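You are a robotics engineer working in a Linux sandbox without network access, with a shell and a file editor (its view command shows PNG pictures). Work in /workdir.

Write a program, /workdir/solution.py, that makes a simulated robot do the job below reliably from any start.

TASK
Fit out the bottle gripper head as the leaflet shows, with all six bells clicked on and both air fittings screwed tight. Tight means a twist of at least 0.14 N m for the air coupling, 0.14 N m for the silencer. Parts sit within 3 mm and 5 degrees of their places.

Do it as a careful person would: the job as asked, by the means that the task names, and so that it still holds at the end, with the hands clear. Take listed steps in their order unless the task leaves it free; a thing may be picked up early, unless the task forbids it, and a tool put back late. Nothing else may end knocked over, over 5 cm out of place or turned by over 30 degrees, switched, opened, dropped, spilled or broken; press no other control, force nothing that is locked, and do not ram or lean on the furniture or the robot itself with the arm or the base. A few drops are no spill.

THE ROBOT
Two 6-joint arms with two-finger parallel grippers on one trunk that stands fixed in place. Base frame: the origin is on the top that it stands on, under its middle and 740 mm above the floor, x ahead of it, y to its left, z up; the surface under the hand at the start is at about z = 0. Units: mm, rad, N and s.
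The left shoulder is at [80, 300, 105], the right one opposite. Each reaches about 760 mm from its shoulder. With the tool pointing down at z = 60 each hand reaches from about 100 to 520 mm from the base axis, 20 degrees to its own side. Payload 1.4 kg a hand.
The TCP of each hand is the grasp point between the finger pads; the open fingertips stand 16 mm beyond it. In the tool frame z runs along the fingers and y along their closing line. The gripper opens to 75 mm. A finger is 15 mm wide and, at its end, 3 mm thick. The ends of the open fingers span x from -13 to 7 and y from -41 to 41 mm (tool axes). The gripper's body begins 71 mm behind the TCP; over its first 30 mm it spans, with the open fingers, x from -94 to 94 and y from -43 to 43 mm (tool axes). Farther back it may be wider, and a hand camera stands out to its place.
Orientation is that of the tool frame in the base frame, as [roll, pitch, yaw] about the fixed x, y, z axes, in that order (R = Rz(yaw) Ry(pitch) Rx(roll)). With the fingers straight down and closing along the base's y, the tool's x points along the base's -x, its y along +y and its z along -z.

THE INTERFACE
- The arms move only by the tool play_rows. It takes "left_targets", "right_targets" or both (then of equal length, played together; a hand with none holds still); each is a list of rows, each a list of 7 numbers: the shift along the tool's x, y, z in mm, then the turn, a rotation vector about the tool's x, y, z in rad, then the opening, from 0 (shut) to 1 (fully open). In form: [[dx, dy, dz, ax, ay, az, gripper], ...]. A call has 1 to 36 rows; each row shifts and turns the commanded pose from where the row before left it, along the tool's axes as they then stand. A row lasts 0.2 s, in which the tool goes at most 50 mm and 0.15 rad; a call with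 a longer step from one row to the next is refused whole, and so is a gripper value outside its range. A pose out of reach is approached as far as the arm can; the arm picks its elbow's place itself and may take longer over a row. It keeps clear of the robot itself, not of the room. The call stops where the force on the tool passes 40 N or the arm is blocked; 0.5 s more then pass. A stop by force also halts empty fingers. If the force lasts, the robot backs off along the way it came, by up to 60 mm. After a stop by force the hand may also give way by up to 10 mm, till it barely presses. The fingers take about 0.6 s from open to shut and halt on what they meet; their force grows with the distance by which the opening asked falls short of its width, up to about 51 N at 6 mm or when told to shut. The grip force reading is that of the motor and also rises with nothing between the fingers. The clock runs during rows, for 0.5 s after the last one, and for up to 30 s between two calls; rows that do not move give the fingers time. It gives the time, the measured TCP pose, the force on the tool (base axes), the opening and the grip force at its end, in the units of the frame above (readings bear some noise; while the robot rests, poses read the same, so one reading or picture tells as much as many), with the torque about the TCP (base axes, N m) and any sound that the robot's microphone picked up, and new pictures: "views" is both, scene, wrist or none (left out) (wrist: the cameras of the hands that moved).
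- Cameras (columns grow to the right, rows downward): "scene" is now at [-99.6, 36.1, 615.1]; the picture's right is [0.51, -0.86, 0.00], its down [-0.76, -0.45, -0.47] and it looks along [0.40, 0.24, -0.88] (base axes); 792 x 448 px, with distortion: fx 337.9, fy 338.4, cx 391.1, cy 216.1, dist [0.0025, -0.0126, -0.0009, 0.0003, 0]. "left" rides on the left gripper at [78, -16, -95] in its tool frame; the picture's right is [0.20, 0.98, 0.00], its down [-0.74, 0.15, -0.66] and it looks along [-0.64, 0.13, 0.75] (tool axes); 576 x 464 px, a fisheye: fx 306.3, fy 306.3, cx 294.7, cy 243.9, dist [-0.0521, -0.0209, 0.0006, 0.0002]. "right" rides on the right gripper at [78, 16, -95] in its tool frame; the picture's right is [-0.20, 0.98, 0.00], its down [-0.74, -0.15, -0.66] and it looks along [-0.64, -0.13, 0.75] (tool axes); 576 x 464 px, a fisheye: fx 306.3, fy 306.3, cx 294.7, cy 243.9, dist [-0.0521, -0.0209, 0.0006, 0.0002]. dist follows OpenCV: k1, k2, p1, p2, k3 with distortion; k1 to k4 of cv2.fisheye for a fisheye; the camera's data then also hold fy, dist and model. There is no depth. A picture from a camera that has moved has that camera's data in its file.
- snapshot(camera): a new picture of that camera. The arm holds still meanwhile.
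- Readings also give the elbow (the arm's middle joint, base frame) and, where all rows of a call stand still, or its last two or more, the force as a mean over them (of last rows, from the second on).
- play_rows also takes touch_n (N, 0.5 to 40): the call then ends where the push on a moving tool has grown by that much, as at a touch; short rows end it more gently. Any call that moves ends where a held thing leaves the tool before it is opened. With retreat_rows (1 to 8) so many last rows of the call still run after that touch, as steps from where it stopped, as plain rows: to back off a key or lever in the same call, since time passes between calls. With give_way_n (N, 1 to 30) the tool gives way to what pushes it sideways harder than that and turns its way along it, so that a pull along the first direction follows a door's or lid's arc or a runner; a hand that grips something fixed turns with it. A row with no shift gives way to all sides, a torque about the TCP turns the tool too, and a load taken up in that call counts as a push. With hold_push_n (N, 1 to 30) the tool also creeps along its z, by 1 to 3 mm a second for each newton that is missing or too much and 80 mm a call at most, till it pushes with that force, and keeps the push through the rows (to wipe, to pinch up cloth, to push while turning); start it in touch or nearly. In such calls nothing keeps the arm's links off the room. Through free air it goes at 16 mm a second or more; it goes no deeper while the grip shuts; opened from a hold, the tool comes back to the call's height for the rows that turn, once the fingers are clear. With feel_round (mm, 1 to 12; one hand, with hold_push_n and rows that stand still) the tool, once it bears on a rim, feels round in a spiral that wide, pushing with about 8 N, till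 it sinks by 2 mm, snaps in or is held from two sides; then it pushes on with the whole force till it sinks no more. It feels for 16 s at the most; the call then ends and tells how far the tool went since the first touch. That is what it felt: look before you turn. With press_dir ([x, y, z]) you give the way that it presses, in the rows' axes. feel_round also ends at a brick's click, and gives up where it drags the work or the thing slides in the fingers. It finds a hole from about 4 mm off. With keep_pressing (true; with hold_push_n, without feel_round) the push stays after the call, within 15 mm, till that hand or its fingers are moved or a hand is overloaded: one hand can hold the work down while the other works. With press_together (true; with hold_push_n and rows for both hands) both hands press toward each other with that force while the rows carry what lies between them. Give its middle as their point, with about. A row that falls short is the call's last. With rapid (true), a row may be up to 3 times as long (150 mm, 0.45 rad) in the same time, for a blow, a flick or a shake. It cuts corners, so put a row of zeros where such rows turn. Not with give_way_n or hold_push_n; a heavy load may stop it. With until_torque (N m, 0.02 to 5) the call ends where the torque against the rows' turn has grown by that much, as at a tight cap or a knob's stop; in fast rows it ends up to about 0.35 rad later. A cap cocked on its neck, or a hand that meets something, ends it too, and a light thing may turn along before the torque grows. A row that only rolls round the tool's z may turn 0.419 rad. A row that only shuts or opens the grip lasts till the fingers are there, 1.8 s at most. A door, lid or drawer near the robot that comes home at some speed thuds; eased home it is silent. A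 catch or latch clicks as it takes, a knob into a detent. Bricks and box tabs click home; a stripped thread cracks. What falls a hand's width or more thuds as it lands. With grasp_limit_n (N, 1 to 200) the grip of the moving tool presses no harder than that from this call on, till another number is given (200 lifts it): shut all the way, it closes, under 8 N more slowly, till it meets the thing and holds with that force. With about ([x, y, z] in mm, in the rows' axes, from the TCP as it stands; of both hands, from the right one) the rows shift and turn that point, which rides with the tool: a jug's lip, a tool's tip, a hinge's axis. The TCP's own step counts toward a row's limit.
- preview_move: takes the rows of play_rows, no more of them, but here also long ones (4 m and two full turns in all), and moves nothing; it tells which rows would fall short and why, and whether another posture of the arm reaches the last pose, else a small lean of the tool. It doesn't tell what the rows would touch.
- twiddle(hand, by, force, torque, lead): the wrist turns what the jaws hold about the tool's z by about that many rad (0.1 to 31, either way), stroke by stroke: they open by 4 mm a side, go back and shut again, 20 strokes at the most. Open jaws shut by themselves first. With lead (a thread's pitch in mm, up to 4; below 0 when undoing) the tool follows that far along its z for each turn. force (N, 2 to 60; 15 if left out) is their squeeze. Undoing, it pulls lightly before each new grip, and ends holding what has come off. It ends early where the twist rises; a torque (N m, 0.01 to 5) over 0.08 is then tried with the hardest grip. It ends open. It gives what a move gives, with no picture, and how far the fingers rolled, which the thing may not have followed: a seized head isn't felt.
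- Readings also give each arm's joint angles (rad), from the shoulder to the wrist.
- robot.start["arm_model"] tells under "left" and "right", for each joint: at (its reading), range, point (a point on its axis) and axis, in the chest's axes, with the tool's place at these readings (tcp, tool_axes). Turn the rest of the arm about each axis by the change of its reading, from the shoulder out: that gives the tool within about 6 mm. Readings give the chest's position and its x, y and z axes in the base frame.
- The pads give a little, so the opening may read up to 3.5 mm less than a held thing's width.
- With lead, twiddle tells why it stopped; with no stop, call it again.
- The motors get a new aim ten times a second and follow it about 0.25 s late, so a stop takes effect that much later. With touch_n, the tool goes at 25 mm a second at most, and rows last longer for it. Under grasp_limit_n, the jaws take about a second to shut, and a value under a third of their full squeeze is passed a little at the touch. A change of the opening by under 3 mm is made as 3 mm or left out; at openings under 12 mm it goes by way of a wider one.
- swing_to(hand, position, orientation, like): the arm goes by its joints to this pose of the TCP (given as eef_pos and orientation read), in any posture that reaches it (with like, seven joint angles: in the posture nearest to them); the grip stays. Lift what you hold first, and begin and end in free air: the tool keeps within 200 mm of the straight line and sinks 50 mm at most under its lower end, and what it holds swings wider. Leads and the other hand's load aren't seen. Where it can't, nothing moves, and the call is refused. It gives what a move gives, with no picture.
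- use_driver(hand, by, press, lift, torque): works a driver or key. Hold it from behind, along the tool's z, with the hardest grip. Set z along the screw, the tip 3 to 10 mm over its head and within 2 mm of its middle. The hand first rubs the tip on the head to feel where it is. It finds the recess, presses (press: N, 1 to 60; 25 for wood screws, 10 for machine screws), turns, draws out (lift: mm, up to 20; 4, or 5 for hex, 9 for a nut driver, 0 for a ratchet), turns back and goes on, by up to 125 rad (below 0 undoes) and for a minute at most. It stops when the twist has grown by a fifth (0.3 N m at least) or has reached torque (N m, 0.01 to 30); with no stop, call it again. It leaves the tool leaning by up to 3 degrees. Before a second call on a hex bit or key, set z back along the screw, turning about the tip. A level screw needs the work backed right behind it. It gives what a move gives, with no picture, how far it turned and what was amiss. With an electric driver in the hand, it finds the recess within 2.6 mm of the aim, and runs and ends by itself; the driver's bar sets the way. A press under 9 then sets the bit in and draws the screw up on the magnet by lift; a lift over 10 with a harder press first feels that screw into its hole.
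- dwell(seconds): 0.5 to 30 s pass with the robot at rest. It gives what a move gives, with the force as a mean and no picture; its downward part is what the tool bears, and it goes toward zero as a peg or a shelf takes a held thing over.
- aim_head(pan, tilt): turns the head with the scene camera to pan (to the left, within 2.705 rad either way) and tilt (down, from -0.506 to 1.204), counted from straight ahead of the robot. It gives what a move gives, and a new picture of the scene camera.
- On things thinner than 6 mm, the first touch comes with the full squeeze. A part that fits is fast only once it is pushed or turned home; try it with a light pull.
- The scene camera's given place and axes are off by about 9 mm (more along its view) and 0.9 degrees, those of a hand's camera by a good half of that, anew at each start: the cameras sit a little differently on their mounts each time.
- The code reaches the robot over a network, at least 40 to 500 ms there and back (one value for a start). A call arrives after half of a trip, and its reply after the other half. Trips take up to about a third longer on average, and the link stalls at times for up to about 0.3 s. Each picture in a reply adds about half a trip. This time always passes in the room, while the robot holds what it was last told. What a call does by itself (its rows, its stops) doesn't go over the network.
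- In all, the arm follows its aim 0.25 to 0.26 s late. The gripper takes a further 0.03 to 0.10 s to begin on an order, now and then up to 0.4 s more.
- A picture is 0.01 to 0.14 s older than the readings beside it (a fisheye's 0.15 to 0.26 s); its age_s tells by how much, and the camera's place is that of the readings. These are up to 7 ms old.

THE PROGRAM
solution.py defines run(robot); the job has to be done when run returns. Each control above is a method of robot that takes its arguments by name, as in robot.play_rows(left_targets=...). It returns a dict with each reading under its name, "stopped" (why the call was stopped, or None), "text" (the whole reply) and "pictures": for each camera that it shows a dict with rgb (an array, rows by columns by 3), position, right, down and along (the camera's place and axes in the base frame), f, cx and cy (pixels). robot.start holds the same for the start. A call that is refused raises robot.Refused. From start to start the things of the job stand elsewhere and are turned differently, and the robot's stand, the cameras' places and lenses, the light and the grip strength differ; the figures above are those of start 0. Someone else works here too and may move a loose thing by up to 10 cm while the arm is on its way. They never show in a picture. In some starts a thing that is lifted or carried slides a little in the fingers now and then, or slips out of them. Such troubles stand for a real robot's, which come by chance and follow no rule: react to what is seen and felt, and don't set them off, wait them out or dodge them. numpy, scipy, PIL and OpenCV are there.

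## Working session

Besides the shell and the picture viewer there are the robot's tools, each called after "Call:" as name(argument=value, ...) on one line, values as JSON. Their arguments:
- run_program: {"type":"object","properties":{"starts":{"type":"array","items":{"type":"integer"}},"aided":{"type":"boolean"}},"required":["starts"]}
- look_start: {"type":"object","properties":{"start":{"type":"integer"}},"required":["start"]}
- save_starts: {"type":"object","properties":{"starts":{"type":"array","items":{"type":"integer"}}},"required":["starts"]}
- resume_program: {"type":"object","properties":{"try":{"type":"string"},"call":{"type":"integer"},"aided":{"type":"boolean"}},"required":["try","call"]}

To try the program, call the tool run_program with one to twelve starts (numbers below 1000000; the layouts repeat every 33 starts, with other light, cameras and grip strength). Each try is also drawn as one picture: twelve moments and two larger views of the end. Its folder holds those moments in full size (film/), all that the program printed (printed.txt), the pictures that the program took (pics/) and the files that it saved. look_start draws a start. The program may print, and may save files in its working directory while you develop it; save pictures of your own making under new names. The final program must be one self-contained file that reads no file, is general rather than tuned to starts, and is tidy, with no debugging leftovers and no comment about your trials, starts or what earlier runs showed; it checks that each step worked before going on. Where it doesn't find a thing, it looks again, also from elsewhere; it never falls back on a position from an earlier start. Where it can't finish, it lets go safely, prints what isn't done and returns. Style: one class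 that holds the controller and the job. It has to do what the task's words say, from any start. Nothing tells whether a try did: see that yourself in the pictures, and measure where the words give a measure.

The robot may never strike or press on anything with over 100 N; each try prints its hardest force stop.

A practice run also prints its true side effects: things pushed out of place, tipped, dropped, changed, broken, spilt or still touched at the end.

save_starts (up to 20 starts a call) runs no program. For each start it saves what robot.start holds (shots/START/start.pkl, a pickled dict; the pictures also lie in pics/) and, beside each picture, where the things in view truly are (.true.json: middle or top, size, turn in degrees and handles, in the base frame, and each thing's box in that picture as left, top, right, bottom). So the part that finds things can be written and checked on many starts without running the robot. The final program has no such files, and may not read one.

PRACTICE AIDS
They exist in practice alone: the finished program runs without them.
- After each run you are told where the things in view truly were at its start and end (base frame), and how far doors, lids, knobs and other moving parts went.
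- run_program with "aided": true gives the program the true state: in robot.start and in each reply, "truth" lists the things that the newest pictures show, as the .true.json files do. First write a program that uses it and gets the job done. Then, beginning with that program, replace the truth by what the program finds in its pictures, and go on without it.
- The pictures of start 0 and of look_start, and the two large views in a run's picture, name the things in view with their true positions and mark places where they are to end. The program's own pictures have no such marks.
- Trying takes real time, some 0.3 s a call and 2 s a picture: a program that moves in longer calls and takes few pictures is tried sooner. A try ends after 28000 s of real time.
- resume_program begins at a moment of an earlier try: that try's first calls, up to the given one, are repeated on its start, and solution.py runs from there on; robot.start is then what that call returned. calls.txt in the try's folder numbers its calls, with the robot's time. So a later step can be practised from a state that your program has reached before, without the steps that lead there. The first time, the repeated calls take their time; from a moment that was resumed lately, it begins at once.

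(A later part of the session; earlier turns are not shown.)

```bash
cd /workdir; cat src/e_job.py
```

```text
# ---------------------------------------------------------------- the job


class Job:
    """The controller of both arms, what it knows of the table, and the leaflet's steps.

    A step that goes amiss raises RuntimeError; the part is then let go, looked for and tried again."""

    def __init__(self, robot):
        self.robot, self.reply = robot, robot.start
        self.errors = {hand: ARM_MEAN.copy() for hand in SIDE}
        self.doubt = {hand: np.diag(ARM_SPREAD ** 2) for hand in SIDE}
        self.sightings = {hand: [] for hand in SIDE}
        self.opening = {hand: FULL_OPENING for hand in SIDE}
        self.barred = {hand: [] for hand in SIDE}
        self.head_error = np.eye(4)
        self.plate = self.leaflet = self.spots = self.unseen = None
        self.working = self.held = self.last_taken = None
        self.calibrated, self.things, self.stages, self.fitted = [], [], [0] * 6, []
        self.snapped = self.troubled = False
        self.random = np.random.default_rng(0)

    # ------------------------------------------------------------ moving

    def reading(self, hand):
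        return pose(self.reply[hand + "_eef_pos"], Rotation.from_euler("xyz", self.reply[hand + "_orientation"]).as_rotvec())

    def angles(self, hand):
        read = np.delete(self.reply[hand + "_joint angles"], 2)
        exact = joints(hand, self.reading(hand))
        return exact if abs(exact - read).max() < 0.03 else read

    def tool(self, hand):
        """Where the tool truly is."""
        return true_tool(hand, self.angles(hand), self.errors[hand])

    def aim(self, hand, T):
        """The joint readings at which the tool truly has the pose(s) T."""
        true = joints(hand, inverse(footing(hand, self.errors[hand])) @ T)
        return true - sagging(hand, true - self.errors[hand][:6], self.errors[hand])

    def play(self, hand, poses=(), rest=0, **options):
        """Plays rows through poses as the arm reads them, then rests; tells why it stopped, if it did."""
        path = [self.reading(hand), *poses]
        steps = [twist(inverse(A) @ B) for A, B in zip(path, path[1:])] + [np.zeros(6)] * rest
        rows = [[*step.tolist(), self.opening[hand] / FULL_OPENING] for step in steps]
        for first in range(0, len(rows), 36):
            self.reply = self.robot.play_rows(**{hand + "_targets": rows[first:first + 36]}, **options)
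            self.snapped |= "snap" in str(self.reply.get("heard"))
            if self.reply["stopped"]:
                return self.reply["stopped"]
        if "would meet" in self.reply["text"] and np.linalg.norm((self.reading(hand) - path[-1])[:3, 3]) > 5:
            self.barred[hand].append(joints(hand, path[-1]))
            raise RuntimeError("the robot is in its own way")

    def glide(self, hand, targets, step=25.0, **options):
        """Goes through true poses in straight lines; tells why it stopped, if it did."""
        q = self.aim(hand, np.array(targets))
        if leeway(q).min() < 0:
            raise RuntimeError("a pose is out of reach")
        poses = [self.reading(hand)]
        for T in links(hand, q)[-1]:
            poses += between(poses[-1], T, step)
        return self.play(hand, poses[1:], **options)

    def move(self, hand, targets, step=25.0):
        """Glides through free air."""
        if self.glide(hand, targets, step):
            raise RuntimeError("a move was stopped: " + self.reply["stopped"])

    def settle(self, hand, T, tolerance=0.6):
        """Makes up for what the soft joints fall short of a pose."""
        for _ in range(3):
            miss = twist(inverse(self.tool(hand)) @ T)
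            if max(np.linalg.norm(miss[:3]), 50 * np.linalg.norm(miss[3:])) > tolerance:
                self.move(hand, [T])

    def grip(self, hand, opening, squeeze=200):
        """Opens or shuts the fingers and tells how wide they stand."""
        self.opening[hand] = min(opening, FULL_OPENING)
        self.play(hand, rest=1, grasp_limit_n=squeeze)
        return self.reply[hand + "_width"]

    def rise(self, hand):
        """Lifts the tool to its cruising height."""
        T = self.tool(hand)
        if T[2, 3] < CRUISING - 10:
            self.move(hand, self.ascents(hand, T[None], 0, 0.04)[0, 3:], 35)

    def swing(self, hand, goal):
        """Goes to joint angles at cruising height: straight, or tucked in where something is in the way."""
        self.rise(hand)
        start = self.angles(hand)
        first, last = (np.r_[q[0], TUCKED[1:5], q[5]] for q in (start, goal))
        routes = [[goal], [(start + goal + first + last) / 4, goal], [(first + last) / 2, goal], [first, last, goal]]
        best, room = None, None if self.leaflet is None else self.room(hand)
        for route in routes if room else routes[-1:]:
            q = np.vstack([joint_line(hand, a, b, 27 if self.held else 44) for a, b in zip([start] + route, route)])
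            gap = np.inf
            if room:
                balls = self.balls(hand, true_tool(hand, q, self.errors[hand]), q)
                gap = min(clearance(room, balls).min(), (balls[..., 2] - balls[..., 3]).min() - 55)
            if best is None or gap > best[0] + 2:
                best = gap, q
            if gap > 18:
                break
        if self.play(hand, links(hand, best[1])[-1]):
            raise RuntimeError("a swing was stopped: " + self.reply["stopped"])

    def park(self):
        if self.working:
            self.swing(self.working, PARKED)
            self.working = None

    def take_over(self, hand):
        """Lets this hand work, calibrated, with the other one out of the way."""
        if self.working != hand:
            self.park()
            self.working = hand
        if hand not in self.calibrated:
            self.calibrate(hand)
            self.calibrated.append(hand)

    def approach(self, hand, T, straight, level):
        """Goes over a pose and comes down to one of the levels of its ascent."""
        path = self.ascents(hand, T[None], straight)[0]
        self.swing(hand, self.aim(hand, path[-1]))
        self.move(hand, path[level:-1][::-1], 30)

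    # ------------------------------------------------------------ room to move

    def room(self, hand, *without, socket=None):
        """What this hand has to keep clear of, leaving out some loose things and one socket or port."""
        on_plate = [*FEET]
        for place, stage in zip(SOCKETS, self.stages):
            if place is not socket:
                on_plate += [(*place[:2], 23, RIM_TOP)] + [(*place[:2], r, top) for r, top in ((7, 70), (19, 73), (27, 96))[:stage]]
        on_plate += [(*place[:2], 16, 88 if kind in self.fitted else STUD_TOP) for kind, place in PORTS.items() if place is not socket]
        posts = np.array(on_plate, float)
        posts[:, :2] = posts[:, :2] @ self.plate[:2, :2].T + self.plate[:2, 3]
        loose = [part_posts(thing.kind, thing.pose) for thing in self.things if not any(thing is w for w in without)]
        shift = np.r_[self.errors[hand][6:8], 0, 0]
        feet = np.vstack([MAST_FOOT] + [ARM_FOOT + [*shoulder(side)[:2], 0, 0] for side in SIDE])
        other = arm_balls("left" if hand == "right" else "right", PARKED, (-1, -0.7, -0.35, 0, 0.35))
        return Record(plate=self.plate, leaflet=self.leaflet, posts=np.vstack([posts, feet + shift, *loose]),
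                      balls=np.vstack([MAST, other]) + shift, socket=socket)

    def balls(self, hand, T, q, opening=None, loaded=True):
        """The hand, what it holds and its forearm, at tool poses and joint angles."""
        own = gripper_balls(hand, max(self.opening[hand], self.reply[hand + "_width"]) if opening is None else opening)
        if self.held and loaded:
            own = np.vstack([own, moved(self.held.pose, part_balls(self.held.kind))])
        return np.concatenate([moved(T, own), arm_balls(hand, q)], -2)

    def ascents(self, hand, T, straight, margin=LEEWAY):
        """Six levels from each tool pose up to cruising height: three straight up, the others drawn
        in or out, or leant outward, as far as the arm demands."""
        z = T[:, 2, 3]
        look, top = np.maximum(LOOKING - z, straight), np.maximum(CRUISING - z, straight)
        path = np.repeat(T[:, None], 6, 1)
        path[:, :, 2, 3] += np.column_stack([0 * z, 0 * z + straight / 2, 0 * z + straight, look, (look + top) / 2, top])
        inward = unit((shoulder(hand) - T[:, :3, 3]) * [1, 1, 0])
        which, level = np.nonzero(np.broadcast_to(np.arange(6) > 2, path.shape[:2]))
        margin += 0.04
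        for _ in range(16):
            q = self.aim(hand, path[which, level])
            far, bent = slack(q) < margin, q[:, 3] > JOINT_HIGH[3] - margin
            near = elbow_room(q) < margin
            turn = pose(turn=0.06 * bent[:, None] * np.cross((0, 0, 1), inward[which]))
            path[which, level, :3, :3] = turn[:, :3, :3] @ path[which, level, :3, :3]
            path[which, level, :3, 3] += 10 * (1 * (far & ~bent) - near)[:, None] * inward[which]
            which, level = which[far | bent | near], level[far | bent | near]
            if not len(which):
                break
        return path

    def rate(self, hand, T, opening, room, straight, caution=1.0):
        """The cost of coming down to each tool pose; infinite where there is no reach or no room."""
        cost = np.full(len(T), np.inf)
        near = np.flatnonzero(leeway(self.aim(hand, T)) > caution * LEEWAY)
        if len(near):
            path = self.ascents(hand, T[near], straight)
            q = self.aim(hand, path.reshape(-1, 4, 4)).reshape(-1, 6, 6)
            reached = leeway(q).min(1) > caution * LEEWAY
            for posture in self.barred[hand]:
                reached &= np.linalg.norm((q - posture) * [1, 1, 1, 0.5, 0.5, 0.3], axis=2).min(1) > 0.15
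            near, path, q = near[reached], path[reached], q[reached]
        if len(near):
            balls = self.balls(hand, path.reshape(-1, 4, 4), q.reshape(-1, 6), opening, room.socket is None)
            gap = clearance(room, balls).reshape(-1, 6).min(1)
            lean = np.arccos(-T[near, 2, 2].clip(-1, 1)) * np.sign(-T[near, 2, 0])
            cramped = np.where(gap > 4 * caution - 1, np.maximum(27 / (abs(gap) + 2) - 1.5, 0), np.inf)
            cost[near] = (cramped ** 2 + ((lean - 0.12) / 0.35) ** 2
                          + (np.maximum(0.3 - leeway(q[:, :3]).min(1), 0) / 0.15) ** 2
                          + (q[:, 0, 5] / 1.8) ** 2 + ((q[:, 0, 4] - np.pi / 2) / 0.6) ** 2)
        return cost

    # ------------------------------------------------------------ seeing

    def plate_edges(self):
        return plate_model(self.stages, self.fitted)

    def look(self, hand):
        """A picture of this hand's camera, with the fingers taken out."""
        self.play(hand, rest=1, views="wrist")
        view, width = develop(self.reply["pictures"][hand]), self.reply[hand + "_width"]
        view.hand, view.angles = hand, self.angles(hand)
        if not self.held and sum(s.angles is None for s in self.sightings[hand]) < 6:
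            fit = locate(view, finger_model(width), inverse(camera_mount(hand, self.errors[hand])), spread(4.5, 0.4))
            if fit and fit.score > 0.8:
                self.learn(hand, None, fit)
        view.pose = self.tool(hand) @ camera_mount(hand, self.errors[hand])
        cover_gripper(view, self.tool(hand), width)
        return view

    def see_plate(self, view):
        """Finds the plate in a hand camera's picture, learns from it, and gives its pose as seen from there."""
        hand, free = view.hand, view.free.copy()
        if self.held:
            cover_part(view.free, view, self.held.kind, self.tool(hand) @ self.held.pose, 5)

        def expected(errors):
            return inverse(true_tool(hand, view.angles, errors) @ camera_mount(hand, errors)) @ self.plate

        guess, lever = expected(self.errors[hand]), inverse(self.plate) @ self.tool(hand)
        J = np.column_stack([twist(inverse(guess) @ expected(self.errors[hand] + 1e-4 * d)) / 1e-4 for d in np.eye(22)])
        covariance = 2 * J @ self.doubt[hand] @ J.T + seen_from(lever, spread(1.2, 0.35))
        fit = locate(view, self.plate_edges(), guess, covariance)
        view.free = free
        if not fit or fit.count < 120 or fit.score < 0.5 or fit.surprise > 6:
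            return None
        self.learn(hand, view.angles, fit, seen_from(lever, spread(0.35, 0.1)))
        view.pose = self.tool(hand) @ camera_mount(hand, self.errors[hand])
        return view.pose @ fit.pose

    def learn(self, hand, angles, fit, noise=spread(0.5, 0.3)):
        """Adds a sighting of the plate at these joint angles, or of the fingers, and fits the arm's errors anew."""
        covariance = inverse(fit.information + inverse(spread(30, 10)))
        self.sightings[hand].append(Record(angles=angles, undo=inverse(fit.pose @ untwist(covariance @ fit.pull)),
                                           whiten=inverse(np.linalg.cholesky(covariance + noise))))
        sightings = self.sightings[hand]
        of_plate = np.array([s.angles is not None for s in sightings])
        q = np.array([PARKED if s.angles is None else s.angles for s in sightings])
        undo, whiten = np.array([s.undo for s in sightings]), np.array([s.whiten for s in sightings])

        def misses(x):
            errors = ARM_MEAN + x * ARM_SPREAD
            in_tool = np.where(of_plate[:, None, None], inverse(true_tool(hand, q, errors)) @ self.plate, np.eye(4))
            return np.einsum("nij,nj->ni", whiten, twist(undo @ inverse(camera_mount(hand, errors)) @ in_tool))

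        x = (self.errors[hand] - ARM_MEAN) / ARM_SPREAD
        for robust in (0, 1, 1):
            r = misses(x)
            J = np.stack([(misses(x + 1e-3 * d) - r) / 1e-3 for d in np.eye(22)], -1)
            weight = 1 / (1 + robust * (r ** 2).sum(1) / 15)
            normal = np.einsum("n,nij,nik->jk", weight, J, J) + np.eye(22)
            x = x - np.linalg.solve(normal, np.einsum("n,nij,ni->j", weight, J, r) + x)
        self.errors[hand], self.doubt[hand] = ARM_MEAN + x * ARM_SPREAD, inverse(normal) * np.outer(ARM_SPREAD, ARM_SPREAD)

    def outlooks(self, hand, spot, farthest, lowest):
        """Random postures in which the camera has a free view of a spot, and its distances."""
        bearing = -SIDE[hand] * np.arctan2(*(spot - shoulder(hand))[1::-1])
        q = self.random.uniform((bearing - 1.2, -0.9, 0.5, 0.3, 0.9, -1.9), (bearing + 1.2, 1.2, 2.7, 1.38, 2.25, 1.9), (90000, 6))
        T = true_tool(hand, q, self.errors[hand])
        cameras, room = T @ camera_mount(hand, self.errors[hand]), self.room(hand)
        x, y, z = np.einsum("nij,ni->jn", cameras[:, :3, :3], spot - cameras[:, :3, 3])
        usable = np.flatnonzero((abs(x) < 0.35 * z) & (abs(y + 0.38 * z) < 0.25 * z) & (z < farthest) & (leeway(q) > 0.15)
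                                & (T[:, 2, 3] > lowest) & (T[:, 2, 2] < -0.72))
        if len(usable):
            usable = usable[clearance(room, self.balls(hand, T[usable], q[usable])) > 35]
        usable = [k for k in usable if not blocked(room, spot[None], cameras[k, :3, 3])[0]]
        return q[usable], z[usable]

    def calibrate(self, hand):
        """Looks at the plate from postures as unlike each other as may be."""
        found = [self.outlooks(hand, spot, 420, CRUISING - 5) for spot in carry(self.plate, [(0, y, 100) for y in (-80, 0, 80)])]
        q, distance = map(np.concatenate, zip(*found))
        novelty, seen = 1 / (1 + abs(q[:, 5]) + abs(q[:, 4] - np.pi / 2)), 0
        for turn in range(12 if len(q) else 0):
            best = np.argmax(novelty / (distance + 50) ** 1.3)
            self.swing(hand, q[best])
            view = self.look(hand)
            if self.see_plate(view) is not None:
                seen += 1
                self.survey(view)
            if seen == 6:
                return
            apart = np.linalg.norm((q - q[best]) * [1.5, 1, 1, 1, 1.5, 0.7], axis=1)
            novelty = np.minimum(novelty, apart) if turn else apart
        raise RuntimeError(f"the {hand} hand's camera does not find the plate")

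    def overlook(self, pan, pitch=1.1):
        """A picture of the scene camera, with the arms taken out, set right by the plate where that shows."""
        self.reply = self.robot.aim_head(pan=float(pan), tilt=pitch)
        view = develop(self.reply["pictures"]["scene"])
        given, view.hand = view.pose, None
        view.pose = given @ self.head_error
        for hand in SIDE:
            cover_balls(view, arm_balls(hand, self.angles(hand), np.linspace(-1.4, 1.1, 21)))
            cover_balls(view, moved(self.tool(hand), gripper_balls(hand, FULL_OPENING)))
        cover_balls(view, MAST[:14])
        if self.plate is None:
            fit = find_plate(view)
            if fit and fit.score > 0.55:
                T = given @ fit.pose
                self.plate = hinge(2, np.arctan2(T[1, 0], T[0, 0]), T[:3, 3] * [1, 1, 0])
        else:
            fit = locate(view, self.plate_edges(), inverse(view.pose) @ self.plate, spread(4, 0.4))
        if fit and fit.score > 0.55 and fit.count > 300:
            view.pose = self.plate @ inverse(fit.pose)
            self.head_error = inverse(given) @ view.pose
        return view

    def find_workplace(self):
        """Parks both arms and finds the plate, the leaflet and the parts."""
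        for self.working in SIDE:
            self.swing(self.working, PARKED)
        self.working = None
        for pan in self.reply["head pan, tilt"][0], 0.0, 0.6, -0.6, 1.2, -1.2:
            view = self.overlook(pan, 0.95)
            fit = self.plate is not None and find_leaflet(view, self.plate)
            if fit and fit.score > 0.5:
                self.leaflet = view.pose @ fit.pose
                spots = bench_spots(self.plate, 35, 30) + [0, 0, 20]
                spots = spots[clearance(self.room("left"), np.insert(spots, 3, 0, 1)[:, None]) > 12]
                self.spots = np.vstack([spots, carry(self.plate, [(0, y, 70) for y in (-124, -41, 41, 124)])])
                self.unseen = np.ones(len(self.spots))
                self.survey(view)
                return
        raise RuntimeError("the plate and its leaflet are not to be seen")

    def survey(self, view):
        """Brings the list of loose things up to date with what a picture shows."""
        free, eye = view.free.copy(), view.pose[:3, 3]
        self.blank_out(view)
        view.patches, view.reach = colour_masks(view), 400 if view.hand else 1200
        coloured = np.any(list(view.patches.values()), 0)
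        uv = pixels(view, self.spots)
        shown = np.all([lookup(view.free, uv + nudge) for nudge in product((8, -8), repeat=2)], 0)
        shown &= (np.linalg.norm(self.spots - eye, axis=1) < view.reach) & ~blocked(self.room("left"), self.spots, eye)
        self.unseen[shown] *= 0.25
        for place, mask in product(PORTS.values(), view.patches.values()):
            cover(mask, pixels(view, carry(self.plate, place + hoops("sleeve")[0] * [1, 1, 6] + [0, 0, 26])), 2)
        doubted = []
        for thing in sorted(self.things, key=lambda thing: np.linalg.norm(thing.pose[:3, 3] - eye)):
            height, radius = PART[thing.kind].mark
            mark = carry(thing.pose, (0, 0, height))
            uv = pixels(view, mark + self.random.uniform(-0.5, 0.5, (60, 3)) * radius)
            shown, room = lookup(view.free, uv), self.room("left", thing)
            if np.linalg.norm(mark - eye) < view.reach and shown.mean() >= 0.5:
                fit = fit_part(view, thing.kind, thing.pose, whereabouts(thing.kind, thing.pose, 6), room)
                if fit and fit.score > 0.6:
                    self.note(view, thing, fit.pose)
                elif shown.all() and not blocked(room, mark[None], eye)[0]:
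                    doubted.append((thing, mark, not lookup(coloured, uv).any()))
        for kind in "bell", "coupling", "sleeve", "pin", "silencer":
            for _ in range(2):
                if not sum(self.discover(view, kind, centre, area) for centre, area in blobs(view.patches[kind], 15)):
                    break
        for thing, mark, gone in doubted:
            if gone or self.missing(thing.kind) < 0:
                self.forget(thing)
                self.suspect(mark, 130)
        view.free = free

    def blank_out(self, view):
        """Takes the leaflet, the mounted parts and the held one out of a picture."""
        board = carry(self.leaflet, leaflet_corners())
        board = np.vstack([np.linspace(board[k], board[k - 1], 12) for k in range(4)])
        ahead = carry(inverse(view.pose), board)[:, 2] > 0
        if ahead.sum() > 2:
            cv2.fillPoly(view.free.view(np.uint8), [np.rint(pixels(view, board[ahead])).astype(np.int32)], 0)
        held = [(self.held.kind, self.tool(self.working) @ self.held.pose)] if self.held else []
        for kind, T in self.mounted() + held:
            if carry(inverse(view.pose), T[:3, 3])[2] > 0:
                cover_part(view.free, view, kind, T, 4)

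    def note(self, view, thing, T):
        """Takes in a sighting of a thing, unless it has been seen there from much closer."""
        distance = np.linalg.norm((T - view.pose)[:3, 3])
        if distance < 1.5 * thing.distance or np.linalg.norm((T - thing.pose)[:3, 3]) > 12:
            thing.pose, thing.distance = T, distance
        self.unseen[np.linalg.norm(self.spots - middle(thing), axis=1) < PART[thing.kind].radius + 15] = 0
        for mask in view.patches.values():
            cover_part(mask, view, thing.kind, T)

    def discover(self, view, kind, centre, area):
        """Tries a coloured patch for a part. One that has gone astray may also lie on the plate or lean on something."""
        height, radius = PART[kind].mark
        mark, astray = ground(view, centre, height)[0], self.last_taken and self.missing(kind) > 0
        distance = np.linalg.norm(mark - view.pose[:3, 3])
        share = area / (np.pi * (view.focal[0] * radius / distance) ** 2)
        if not (distance < view.reach and 0.12 < share < 8 and inland(self.plate, mark) > 0):
            return False
        if over_plate(self.plate, mark) and not astray:
            return False
        twin = min(self.things, key=lambda thing: np.linalg.norm(middle(thing) - mark), default=None)
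        room = self.room("left", twin if twin and twin.kind == kind else None)
        fit = share > 0.3 and identify(view, kind, centre, 5 + 0.4 * radius * max(share - 1, 0), room)
        if astray and view.hand and distance < 300 and not (fit and fit.score > 0.72):
            anyhow = tumbled(view, kind, centre, room)
            say('  tumbled', kind, fit and fit.score, anyhow and (anyhow.score, anyhow.pose[:3, 3], np.degrees(tilt(anyhow.pose))))  #dev
            fit = anyhow if anyhow and anyhow.score > max(0.72, fit.score + 0.2 if fit else 0) else fit
        if fit and fit.score > 0.62:
            new = Record(kind=kind, pose=fit.pose, distance=np.inf)
            same = [thing for thing in self.things if thing.kind == kind and np.linalg.norm(middle(thing) - middle(new)) < 28]
            new.tries = max((thing.tries for thing in same), default=0)
            self.forget(*same)
            self.things.append(new)
            self.note(view, new, fit.pose)
            return True
        if self.missing(kind) > 0 and not (twin and np.linalg.norm(middle(twin) - mark) < 25):
            self.suspect(mark, 40, 2.0)
            self.suspect(ground(view, centre, 70)[0], 45, 2.0 * bool(astray))
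        return False

    def forget(self, *gone):
        self.things = [thing for thing in self.things if not any(thing is other for other in gone)]

    def suspect(self, point, radius, urge=1.0):
        """Marks the bench round a point as worth a look."""
        near = np.linalg.norm((self.spots - point)[:, :2], axis=1) < radius
        self.unseen[near] = np.maximum(self.unseen[near], urge)

    def mounted(self):
        """Kind and pose of all that sits on the plate."""
        places = [(kind, place) for place, stage in zip(SOCKETS, self.stages) for kind in LAYERS[:stage]]
        places += [(kind, PORTS[kind]) for kind in self.fitted]
        return [(kind, self.plate @ pose(place + [0, 0, PART[kind].seat])) for kind, place in places]

    def missing(self, kind):
        """How many parts of this kind are neither mounted, nor held, nor known to be loose."""
        needed = sum(stage <= LAYERS.index(kind) for stage in self.stages) if kind in LAYERS else kind not in self.fitted
        return needed - sum(thing.kind == kind for thing in [*self.things, self.held] if thing)

    def vantage(self, spot):
        """A picture of a spot, taken by the nearer hand that gets a free view of it."""
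        hands = sorted(SIDE, key=lambda hand: np.linalg.norm(spot - shoulder(hand)) - 150 * (hand == self.working))
        for hand, lowest in product(hands, (CRUISING - 5, 90)):
            q, distance = self.outlooks(hand, spot, 370, lowest)
            if len(q):
                self.take_over(hand)
                self.swing(hand, q[np.argmin(distance / 100 + abs(q[:, 5]) / 2 + abs(q[:, 4] - np.pi / 2))])
                return self.look(hand)

    def inspect(self, spot):
        view = self.vantage(spot)
        if view:
            self.survey(view)

    def search(self):
        """Looks for parts that are not accounted for, where the bench has been seen least: from above,
        then with the hands' cameras."""
        apart = np.linalg.norm(self.spots[:, None] - self.spots, axis=2)
        pans, inspected = [], np.zeros(len(self.spots), bool)
        for _ in range(30):
            self.unseen[inspected] = 0
            if self.unseen.max() < 0.3 or all(self.missing(kind) <= 0 for kind in PART):
                return
            k = np.argmax(self.unseen * (np.exp(-(apart / 70) ** 2) @ self.unseen + 10 * self.unseen))
            pan = np.clip(np.arctan2(self.spots[k, 1], self.spots[k, 0] + 160), -1.3, 1.3)
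            say('search', self.spots[k].round(), self.unseen[k], {k: self.missing(k) for k in PART if self.missing(k)})  #dev
            if all(abs(pan - other) > 0.7 for other in pans):
                pans.append(pan)
                self.survey(self.overlook(pan))
            else:
                self.inspect(self.spots[k])
                inspected |= apart[k] < 55
```

```bash
cd /workdir; cat src/c_vision.py
```

```text
# ---------------------------------------------------------------- pictures


def develop(picture):
    """A picture with its lens, white-balanced and split into the channels that edges are sought in."""
    rgb = picture["rgb"].astype(np.float32)
    view = Record(focal=np.array([picture["f"], picture.get("fy", picture["f"])]), fields={},
                  centre=np.array([picture["cx"], picture["cy"]]), dist=np.array(picture["dist"], float),
                  fisheye=picture["model"] == "fisheye", pose=pose(picture["position"]))
    u, _, vt = np.linalg.svd(np.column_stack([picture["right"], picture["down"], picture["along"]]))
    view.pose[:3, :3] = u @ vt
    rows, columns = np.indices(rgb.shape[:2])
    view.lit = np.zeros(rgb.shape[:2], bool)
    view.lit[3:-3, 3:-3] = True
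    if view.fisheye:
        view.lit &= np.hypot(columns - view.centre[0], rows - view.centre[1]) < 0.98 * view.focal[0]
    sample = rgb[view.lit][::7]
    sample = sample[(sample.min(1) > 50) & (sample.max(1) < 245)]
    view.rgb = rgb / np.median(sample / sample.mean(1, keepdims=True), 0) * (150 / np.median(sample))
    r, g, b = cv2.split(cv2.GaussianBlur(view.rgb, (0, 0), 0.6))
    grey = (r + g + b) / 3
    view.channels = [grey, b - (r + g) / 2, r - (g + b) / 2, (r + g) / 2 - b, g - (r + b) / 2, -grey]
    view.free = view.lit.copy()
    return view


def project(view, P):
    """Pixels of points in the camera's frame."""
    k = view.dist
    if view.fisheye:
        r = np.hypot(P[..., 0], P[..., 1]) + 1e-9
        t = np.minimum(np.arctan2(r, P[..., 2]), 1.35)
        scale = t * (1 + t ** 2 * (k[0] + t ** 2 * (k[1] + t ** 2 * (k[2] + t ** 2 * k[3])))) / r
        return P[..., :2] * scale[..., None] * view.focal + view.centre
    z = np.maximum(P[..., 2], 1e-3)
    x, y = np.clip(P[..., 0] / z, -1.7, 1.7), np.clip(P[..., 1] / z, -1.2, 1.2)
    r2 = x * x + y * y
    d = 1 + r2 * (k[0] + r2 * (k[1] + r2 * k[4]))
    return np.stack([x * d + 2 * k[2] * x * y + k[3] * (r2 + 2 * x * x),
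                     y * d + k[2] * (r2 + 2 * y * y) + 2 * k[3] * x * y], -1) * view.focal + view.centre


def pixels(view, points):
    """Pixels of points in the base frame."""
    return project(view, carry(inverse(view.pose), points))


def ground(view, uv, z):
    """The points at height z that pixels show; NaN for those above the horizon."""
    K = np.array([[view.focal[0], 0, view.centre[0]], [0, view.focal[1], view.centre[1]], [0, 0, 1]])
    undistort = cv2.fisheye.undistortPoints if view.fisheye else cv2.undistortPoints
    flat = undistort(np.array(uv, float).reshape(-1, 1, 2), K, view.dist).reshape(-1, 2)
    rays = np.column_stack([flat, np.ones(len(flat))]) @ view.pose[:3, :3].T
    eye = view.pose[:3, 3]
    return eye + rays * ((z - eye[2]) / np.where(rays[:, 2] < -0.05, rays[:, 2], np.nan))[:, None]


def lookup(mask, uv):
    """A mask's values at pixels; False outside the picture."""
    i = np.rint(np.nan_to_num(uv, nan=-1)).astype(int)
    inside = (i >= 0).all(-1) & (i < mask.shape[::-1]).all(-1)
    return inside & mask[i[..., 1] * inside, i[..., 0] * inside]


def cover(mask, uv, border=0):
    """Clears the convex hull of some pixels in a mask."""
    hull = cv2.convexHull(np.rint(uv).astype(np.int32))
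    cv2.fillConvexPoly(mask.view(np.uint8), hull, 0)
    if border:
        cv2.polylines(mask.view(np.uint8), [hull], True, 0, 2 * border)


def colour_masks(view):
    hue, saturation, value = cv2.split(cv2.cvtColor(cv2.GaussianBlur(view.rgb, (0, 0), 0.7) / 255, cv2.COLOR_RGB2HSV))
    vivid = view.free & (value * saturation > 0.07)
    return {"pin": vivid & (hue > 205) & (hue < 240) & (saturation > 0.5),
            "sleeve": vivid & ((hue < 17) | (hue > 350)) & (saturation > 0.55),
            "bell": vivid & (hue > 35) & (hue < 60) & (saturation > 0.6),
            "coupling": vivid & (hue > 110) & (hue < 170) & (saturation > 0.4),
            "silencer": vivid & (hue > 18) & (hue < 35) & (saturation > 0.4)}


def blobs(mask, least):
    """Centre and area of a mask's patches."""
    count, _, stats, centres = cv2.connectedComponentsWithStats(mask.astype(np.uint8))
    return [(centres[i], stats[i, 4]) for i in range(1, count) if stats[i, 4] >= least]


# ---------------------------------------------------------------- fitting outlines


def crossed(points, eye, tubes, beyond=False):
    """Which tubes (x, y, r, bore, z0, z1) lie on each point's line of sight, in front or also beyond."""
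    (px, py, pz), (dx, dy, dz) = points.T[..., None], (eye - points).T[..., None]
    dz = np.where(abs(dz) < 1e-6, 1e-6, dz)
    ta, tb = (tubes[:, 4] + 0.15 - pz) / dz, (tubes[:, 5] - 0.15 - pz) / dz
    t0, t1 = np.maximum(np.minimum(ta, tb), -3 if beyond else 0), np.minimum(np.maximum(ta, tb), 1)
    ox, oy = px - tubes[:, 0], py - tubes[:, 1]
    nearest = np.clip(-(ox * dx + oy * dy) / (dx * dx + dy * dy + 1e-9), t0, np.maximum(t0, t1))
    least, first, last = (np.hypot(ox + t * dx, oy + t * dy) for t in (nearest, t0, t1))
    return (t1 > t0) & (least < tubes[:, 2] - 0.15) & (beyond | (np.maximum(first, last) > tubes[:, 3] + 0.15))


def line_edges(a, b, outward, colour, step):
    """Edge points along a line, as rows of: point, tangent, outward direction, colour."""
    a, b = np.array(a, float), np.array(b, float)
    count = int(np.linalg.norm(b - a) / step) + 1
    t = (np.arange(count)[:, None] + 0.5) / count
    return np.column_stack([a + t * (b - a), np.tile([*unit(b - a), *outward, colour], (count, 1))])


def outline(bodies, eye, step=3.0, lines=(), screens=()):
    """The edge points of upright (solid, place) pairs that show from eye; screens only hide things."""
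    rows = [line_edges(a, b, (0, 0, 1), BRIGHTNESS, 2 * step) for a, b in lines]
    for body, place in bodies:
        for colour, rings in ((body.colour, body.rings), (BRIGHTNESS, body.inner)):
            for r, z in rings:
                a = np.linspace(0, 2 * np.pi, max(10, int(2 * np.pi * r / step)), endpoint=False)
                out = np.column_stack([np.cos(a), np.sin(a), 0 * a])
                rows.append(np.column_stack([place + r * out + [0, 0, z], np.cross([0, 0, 1], out), out, 0 * a + colour]))
        e = eye - place
        for r0, z0, r1, z1 in body.walls:
            cosine = (r0 + (r1 - r0) / (z1 - z0) * (e[2] - z0)) / (np.hypot(e[0], e[1]) + 1e-9)
            for sign in (1, -1) if abs(cosine) < 0.9 else ():
                a = np.arctan2(e[1], e[0]) + sign * np.arccos(cosine)
                out = np.array([np.cos(a), np.sin(a), 0])
                rows.append(line_edges(place + r0 * out + [0, 0, z0], place + r1 * out + [0, 0, z1], out, body.colour, step))
    tubes = np.array([(p[0], p[1], r, bore, z0 + p[2], z1 + p[2], body.colour)
                      for body, p in [*bodies, *screens] for r, bore, z0, z1 in body.tubes])
    edges = np.vstack(rows)
    edges = edges[~crossed(edges[:, :3], eye, tubes).any(1)]
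    same = (tubes[:, 6] == edges[:, 9:]) & (edges[:, 9:] != BRIGHTNESS)
    return edges[~(crossed(edges[:, :3], eye, tubes, True) & same).any(1)]


def part_model(kind, squash=1.0, screens=()):
    """A part's edge points as a function of the eye's place; a soft one may be squashed along its y."""
    scale, bodies = np.array([1, squash, 1]), [(body, np.zeros(3)) for body in SHAPE[kind]]
    return lambda eye: outline(bodies, eye / scale, 2.0, screens=screens) * [*scale, *scale, 1, 1, 1, 1]


def finger_model(width):
    """The outline of the fingertips, in the tool's frame."""
    rows = []
    for s in (1, -1):
        back, heel, tip, corner, knee, root = (FINGERTIP + [0, width / 2, 0]) * [1, s, 1]
        rows += [line_edges(a, b, outward, DARK, step) for a, b, outward, step in (
            (back, heel, (0, -s, 0.3), 1.6), (heel, tip, (0, -s, 0.3), 1.3), (tip, corner, (0, 0, 1), 0.45),
            (corner, knee, (0, s, 0), 1.4), (knee, root, (0, s, 0), 3.0))]
    return lambda eye: np.vstack(rows)


def imaged(view, model, T):
    """A model's edge points at pose T in the camera: pixels, normals, colours, pixels per twist."""
    edges = model(inverse(T)[:3, 3])
    P = carry(T, edges[:, :3])
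    uv = project(view, P)
    shown = lookup(view.free, uv) & (P[:, 2] > 10)
    edges, P, uv = edges[shown], P[shown], uv[shown]
    D = np.stack([project(view, P + 0.01 * axis) - uv for axis in T[:3, :3].T], -1) / 0.01
    tangent = np.einsum("nij,nj->ni", D, edges[:, 3:6])
    normal = unit(tangent[:, ::-1] * [1, -1])
    normal[np.einsum("ni,nij,nj->n", normal, D, edges[:, 6:9]) < 0] *= -1
    return uv, normal, edges[:, 9].astype(int), np.concatenate([D, np.cross(edges[:, None, :3], D)], -1)


def nearest_edges(view, uv, normal, colour, reach):
    """Distance along each normal to the likeliest edge within reach, and that edge's strength."""
    steps = np.arange(-reach - 1, reach + 1.01, 0.5)
    grid = (uv[:, None] + normal[:, None] * steps[:, None]).astype(np.float32)
    profile = np.zeros(grid.shape[:2], np.float32)
    for c in np.unique(colour):
        profile[colour == c] = cv2.remap(view.channels[c], grid[colour == c], None, cv2.INTER_CUBIC,
                                         borderMode=cv2.BORDER_REPLICATE)
    fall = profile[:, :-2] - profile[:, 2:]
    fall[colour == BRIGHTNESS] = abs(fall[colour == BRIGHTNESS])
    a, b, c, steps = fall[:, :-2], fall[:, 1:-1], fall[:, 2:], steps[2:-2]
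    merit = ((b >= a) & (b > c) & (b > 2.5)) * np.sqrt(abs(b)) * np.exp(-0.7 * (steps / reach) ** 2)
    best = np.arange(len(uv)), merit.argmax(1)
    a, b, c = a[best], b[best], c[best]
    found = merit[best] > 0
    return (steps[best[1]] + 0.25 * (a - c) / np.minimum(a - 2 * b + c, -1e-6)) * found, b * found


def refine(view, model, guess, covariance, start=None, reaches=(4, 2.5, 1.5, 1.5)):
    """Pulls a model's pose in the camera onto the edges nearby, held back by the guess's covariance."""
    T, stiffness = guess if start is None else start, inverse(covariance)
    for reach in reaches:
        uv, normal, colour, J = imaged(view, model, T)
        if len(uv) < 12:
            return None
        gap, strength = nearest_edges(view, uv, normal, colour, reach)
        J = np.einsum("ni,nij->nj", normal, J)
        back, x = twist(inverse(T) @ guess), np.zeros(6)
        for share in (1, 0.6, 0.4, 0.3):
            weight = np.minimum(strength / 12, 1) / (1 + ((gap - J @ x) / max(0.5, reach * share)) ** 2) ** 2
            information = J.T @ (J * weight[:, None])
            x = np.linalg.solve(information + stiffness, J.T @ (weight * gap) + stiffness @ back)
        T = T @ untwist(x)
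    hits = (strength > 4) & (abs(gap - J @ x) < 0.8)
    off = twist(inverse(guess) @ T)
    return Record(pose=T, information=information, pull=stiffness @ off, surprise=np.sqrt(off @ stiffness @ off),
                  score=hits.mean(), count=len(uv), uv=uv, hits=hits)


def edge_field(view, colour, blur):
    """Blurred edge directions of a channel as complex numbers; doubled in angle for brightness."""
    if (colour, blur) not in view.fields:
        gx, gy = (cv2.Sobel(view.channels[colour], -1, *order) / -8 for order in ((1, 0), (0, 1)))
        size = np.hypot(gx, gy) + 1e-6
        field = ((gx + 1j * gy) / size) ** (2 if colour == BRIGHTNESS else 1) * size ** 2 / (size ** 2 + 25) * view.lit
        view.fields[colour, blur] = (cv2.GaussianBlur(field.real, (0, 0), blur)
                                     + 1j * cv2.GaussianBlur(field.imag, (0, 0), blur)) * np.hypot(1, blur / 1.5)
    return view.fields[colour, blur]


def agreement(view, uv, normal, colour, blur):
    """How well sets of edge points (sets, points, 2) lie on edges that run their way."""
    rows, columns = view.lit.shape
    index = np.clip(uv[..., 1] + 0.5, 0, rows - 1).astype(int) * columns + np.clip(uv[..., 0] + 0.5, 0, columns - 1).astype(int)
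    total = np.zeros(len(uv))
    for c in np.unique(colour):
        own = colour == c
        turn = (normal[own] @ [1, -1j]) ** (2 if c == BRIGHTNESS else 1)
        total += (edge_field(view, c, blur).ravel()[index[:, own]] @ turn.astype(np.complex64)).real
    return total / len(colour)


def locate(view, model, guess, covariance):
    """Finds a model's pose in the camera anywhere within the guess's covariance."""
    uv, normal, colour, J = imaged(view, model, guess)
    if len(uv) < 12:
        return None
    random = np.random.default_rng(0)
    few = random.permutation(len(uv))[:260]
    uv, normal, colour = uv[few], normal[few], colour[few]
    root = np.linalg.cholesky(covariance)
    _, sizes, axes = np.linalg.svd((J[few] @ root).reshape(-1, 6) / np.sqrt(len(few)), full_matrices=False)
    basis = root @ axes.T
    shifts = (J[few] @ basis).reshape(-1, 6).T.astype(np.float32)
    tries = random.normal(size=(int(np.clip(np.prod(1 + sizes / 1.2) * 30, 200, 16000)), 6)) * np.where(sizes > 1.5, 1.3, 0.3)
    for blur, keep in ((3.5, 40), (2.5, 30), (1.5, 20), (1.0, 12)):
        merit = np.concatenate([agreement(view, uv + (batch @ shifts).reshape(len(batch), -1, 2), normal, colour, blur)
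                                for batch in np.array_split(tries, len(tries) // 2000 + 1)])
        merit -= 0.003 * (tries ** 2).sum(1)
        leaders = []
        for x in tries[np.argsort(-merit)[:600]]:
            if len(leaders) < keep and (not leaders or np.linalg.norm((leaders - x) * sizes, axis=1).min() > blur):
                leaders.append(x)
        jitter = random.normal(size=(60, 1, 6)) * np.minimum(0.45 * blur / (sizes + 1e-6), 0.6)
        tries = np.vstack([leaders, (leaders + jitter).reshape(-1, 6)])
    fits = [refine(view, model, guess, covariance, guess @ untwist(basis @ x)) for x in leaders[:3 if sizes[0] > 4 else 1]]
    return max(filter(None, fits), key=lambda fit: fit.score - 0.002 * fit.surprise ** 2, default=None)


def plate_model(stages=(0,) * 6, fitted=(), step=3.5):
    """The plate's edges when each socket holds so many of pin, sleeve and bell."""
    bodies, screens = [], []
    for place, stage in zip(SOCKETS, stages):
        parts = [(SHAPE[kind][0], place + [0, 0, PART[kind].seat]) for kind in LAYERS[:stage]]
        bodies += [(SOCKET, place)] + [(AIR_HOLE, place + [0, -11, 0])] * (stage == 0) + parts[2:]
        screens += parts[:2]
    for kind, place in PORTS.items():
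        bodies += [(PORT[kind], place)] + [(STUD, place)] * (kind not in fitted)
        screens += [(body, place + [0, 0, PORT_TOP]) for body in SHAPE[kind] if kind in fitted]
    corners = [(a * PLATE_HALF[0], b * PLATE_HALF[1], PLATE_TOP) for a, b in ((1, 1), (1, -1), (-1, -1), (-1, 1))]
    return lambda eye: outline(bodies, eye, step, list(zip(corners, corners[1:] + corners[:1])), screens)


def find_plate(view):
    """The plate in a scene picture: tries every turn about each green patch."""
    model, to_camera, trials = plate_model(), inverse(view.pose), []
    nudges = np.array([(u, v) for u in range(-4, 5, 2) for v in range(-4, 5, 2)])[:, None]
    for centre, _ in blobs(colour_masks(view)["coupling"], 25):
        port = ground(view, centre, PORT_TOP)[0] * [1, 1, 0]
        if not np.linalg.norm(port) < 800:
            continue
        for yaw in np.radians(np.arange(-90, 91, 2.0)):
            T = to_camera @ hinge(2, yaw, port) @ pose(-PORTS["coupling"])
            uv, normal, colour, _ = imaged(view, model, T)
            if len(uv) > 300:
                trials.append((agreement(view, uv + nudges, normal, colour, 1.5).max(), T))
    trials.sort(key=lambda trial: -trial[0])
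    fits = [locate(view, model, T, spread([7, 7, 7], [0.7, 0.7, 1.5])) for _, T in trials[:3]]
    return max(filter(None, fits), key=lambda fit: fit.score, default=None)


def leaflet_corners():
    return carry(hinge(1, LEAFLET_LEAN), [(0, y * LEAFLET_HALF, z * LEAFLET_LENGTH) for y, z in ((1, 1), (-1, 1), (-1, 0), (1, 0))])


def find_leaflet(view, plate):
    corners = leaflet_corners()
    edges = np.vstack([line_edges(corners[k], corners[k - 1], (0, 0, 1), BRIGHTNESS, 5) for k in range(4)])
    return locate(view, lambda eye: edges, inverse(view.pose) @ plate @ pose(LEAFLET_PLACE), spread([25, 45, 1.5], [0.3, 1, 5]))


# ---------------------------------------------------------------- loose parts


def hoops(kind, inset=0.0):
    """For each tube of a part, the points round its two ends."""
    a = np.arange(12) * np.pi / 6
    return [np.vstack([np.column_stack([(r - inset) * np.cos(a), (r - inset) * np.sin(a), 0 * a + z]) for z in (z0, z1)])
            for body in SHAPE[kind] for r, _, z0, z1 in body.tubes]


def cover_part(mask, view, kind, T, border=2):
    for points in hoops(kind):
        cover(mask, pixels(view, carry(T, points)), border)


def cover_gripper(view, tool, width):
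    """Takes the fingers and their housing out of a hand camera's picture."""
    for s in (1, -1):
        slices = [[(x, s * (width / 2 + y), z) for x, y in ((back, 0), (FINGER_FRONT, 0), (FINGER_FRONT, thickness))]
                  for z, back, thickness in FINGER]
        for lower, upper in zip(slices, slices[1:]):
            cover(view.free, pixels(view, carry(tool, lower + upper)), 2)
    housing = [(x, y, z) for x in (-94, 12) for y in (-48, 48) for z in (-58, -100)]
    cover(view.free, pixels(view, carry(tool, housing)), 2)


def cover_balls(view, balls):
    a = np.arange(12)[:, None] * np.pi / 6
    for centre, r in zip(carry(inverse(view.pose), balls[:, :3]), balls[:, 3]):
        if centre[2] > r:
            across = np.linalg.svd(centre[None])[2][1:]
            cover(view.free, project(view, centre + r * (np.cos(a) * across[0] + np.sin(a) * across[1])))


def tilt(T):
    return np.arccos(np.clip(T[..., 2, 2], -1, 1))


def at_rest(kind, T):
    """The pose that a part settles in on the table: standing, lying, or a bell also on its head."""
    on_head = kind == "bell" and tilt(T) > 2.4
    lean, height = (0, 0) if tilt(T) < 0.7 else (np.pi, PART[kind].height) if on_head else PART[kind].lying
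    return hinge(2, np.arctan2(T[1, 2], T[0, 2]), T[:3, 3] * [1, 1, 0]) @ hinge(1, lean, (0, 0, height))


def whereabouts(kind, T, slack):
    """Covariance of a part's pose that is known to so many mm; one that rests on the table stays flat on it."""
    rest = at_rest(kind, T)
    if abs(T[2, 3] - rest[2, 3]) > 7 or abs(tilt(T) - tilt(rest)) > 0.08:
        return seen_from(pose((0, 0, PART[kind].mark[0])), spread(slack, [1.5 * slack, 1.5 * slack, 1]))
    return seen_from(inverse(T) @ pose(T[:3, 3]), spread([slack, slack, 1.5], [0.5, 0.5, 10]))


def blocked(room, points, eye):
    """Which points the plate or a post hides from the eye."""
    tubes = np.insert(room.posts, [3, 3], 0, 1)
    start, end = carry(inverse(room.plate), points), carry(inverse(room.plate), eye)
    corners = np.array([(-PLATE_HALF[0], -PLATE_HALF[1], 0), (*PLATE_HALF, PLATE_TOP)])[:, None]
    t = (corners - start) / (end - start + 1e-9)
    return crossed(points, eye, tubes).any(1) | (np.maximum(t.min(0).max(1), 0) < np.minimum(t.max(0).min(1), 1))


def fit_part(view, kind, T, covariance, room=None, share=0.4, **looks):
    """A part's fit with its pose in the base frame, or None where less than this share of its outline shows."""
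    whole = part_model(kind, **looks)

    def model(eye):
        edges = whole(eye)
        return edges[~blocked(room, carry(T, edges[:, :3]), view.pose[:3, 3])] if room else edges

    fit = locate(view, model, inverse(view.pose) @ T, covariance)
    if fit is None or fit.count < share * len(whole(inverse(fit.pose)[:3, 3])):
        return None
    fit.pose = view.pose @ fit.pose
    return fit


def over_patch(view, kind, centre, T):
    """A pose shifted on its level till the part's coloured mark shows at a pixel."""
    mark = carry(T, (0, 0, PART[kind].mark[0]))
    return pose(ground(view, centre, mark[2])[0] - mark) @ T


def best_fit(view, kind, guesses, count, slack, room):
    """The best fit of a part, starting from those few of many poses that agree most with the picture."""
    model, to_camera, trials = part_model(kind), inverse(view.pose), []
    nudges = np.array([(u, v) for u in range(-6, 7, 2) for v in range(-6, 7, 2)])[:, None]
    for T in guesses:
        uv, normal, colour, _ = imaged(view, model, to_camera @ T)
        if len(uv) > 20:
            trials.append((agreement(view, uv + nudges, normal, colour, 2.5).max(), T))
    trials.sort(key=lambda trial: -trial[0])
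    fits = [fit_part(view, kind, T, whereabouts(kind, T, slack), room) for _, T in trials[:count]]
    return max(filter(None, fits), key=lambda fit: fit.score, default=None)


def identify(view, kind, centre, slack, room):
    """The best fit of a part on the table to a coloured patch: standing, or else lying."""
    upright = best_fit(view, kind, [over_patch(view, kind, centre, np.eye(4))], 1, slack, room)
    if upright and upright.score > 0.8 and kind in LAYERS:
        return upright
    lean, height = PART[kind].lying
    guesses = hinge(2, np.arange(16) * np.pi / 8) @ hinge(1, lean, (0, 0, height))
    lying = best_fit(view, kind, [over_patch(view, kind, centre, T) for T in guesses], 3, slack, room)
    if lying and kind in LAYERS:
        lying.score -= 0.12
    return max(filter(None, [upright, lying]), key=lambda fit: fit.score, default=None)


def tumbled(view, kind, centre, room):
    """The best fit of a part at any tilt and height to a coloured patch; a tube's outline is the same end over end."""
    turns = [hinge(2, yaw) @ hinge(1, lean) for lean in np.arange(4 if kind in ("sleeve", "bell") else 7) * np.pi / 6
             for yaw in np.linspace(0, 2 * np.pi, int(11.5 * np.sin(lean)) + 1, endpoint=False)]
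    guesses = [above(turn @ pose((0, 0, -PART[kind].mark[0])), height) for turn in turns for height in (28, 52, 76, 100)]
    return best_fit(view, kind, [over_patch(view, kind, centre, T) for T in guesses], 8, 8, room)


def right_way_up(view, kind, T):
    """A part's pose, turned end over end if it is a bell whose grooves show at the wrong end."""
    eye, (level, spacing), height = inverse(T) @ view.pose[:, 3], BELL_GROOVES, PART[kind].height
    if kind != "bell" or np.hypot(eye[0], eye[1]) < 50:
        return T
    a, z = np.arctan2(eye[1], eye[0]) + np.linspace(-0.8, 0.8, 40), np.linspace(-5.5, 5.5, 45)
    window, ripples = (1 - (z / 5.5) ** 2) ** 2, []
    for band in level, height - level:
        side = np.stack(np.broadcast_arrays(26.6 * np.cos(a), 26.6 * np.sin(a), band + z[:, None]), -1)
        shade = cv2.remap(view.rgb, pixels(view, carry(T, side)).astype(np.float32), None, cv2.INTER_CUBIC)
        shade = cv2.blur(np.log(shade[..., :2].sum(-1).clip(1)), (7, 1))
        shade = shade - np.vander(z, 3) @ np.polyfit(z, shade, 2, w=np.sqrt(window))
        ripples.append(np.median(abs(window * np.exp(2j * np.pi * z / spacing) @ shade)) / window.sum())
    say('  grooves', np.array(ripples) * 1000)  #dev
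    return T @ hinge(0, np.pi, (0, 0, height)) if ripples[1] > max(3 * ripples[0], 0.003) else T


def middle(thing):
    return carry(thing.pose, (0, 0, PART[thing.kind].height / 2))
```

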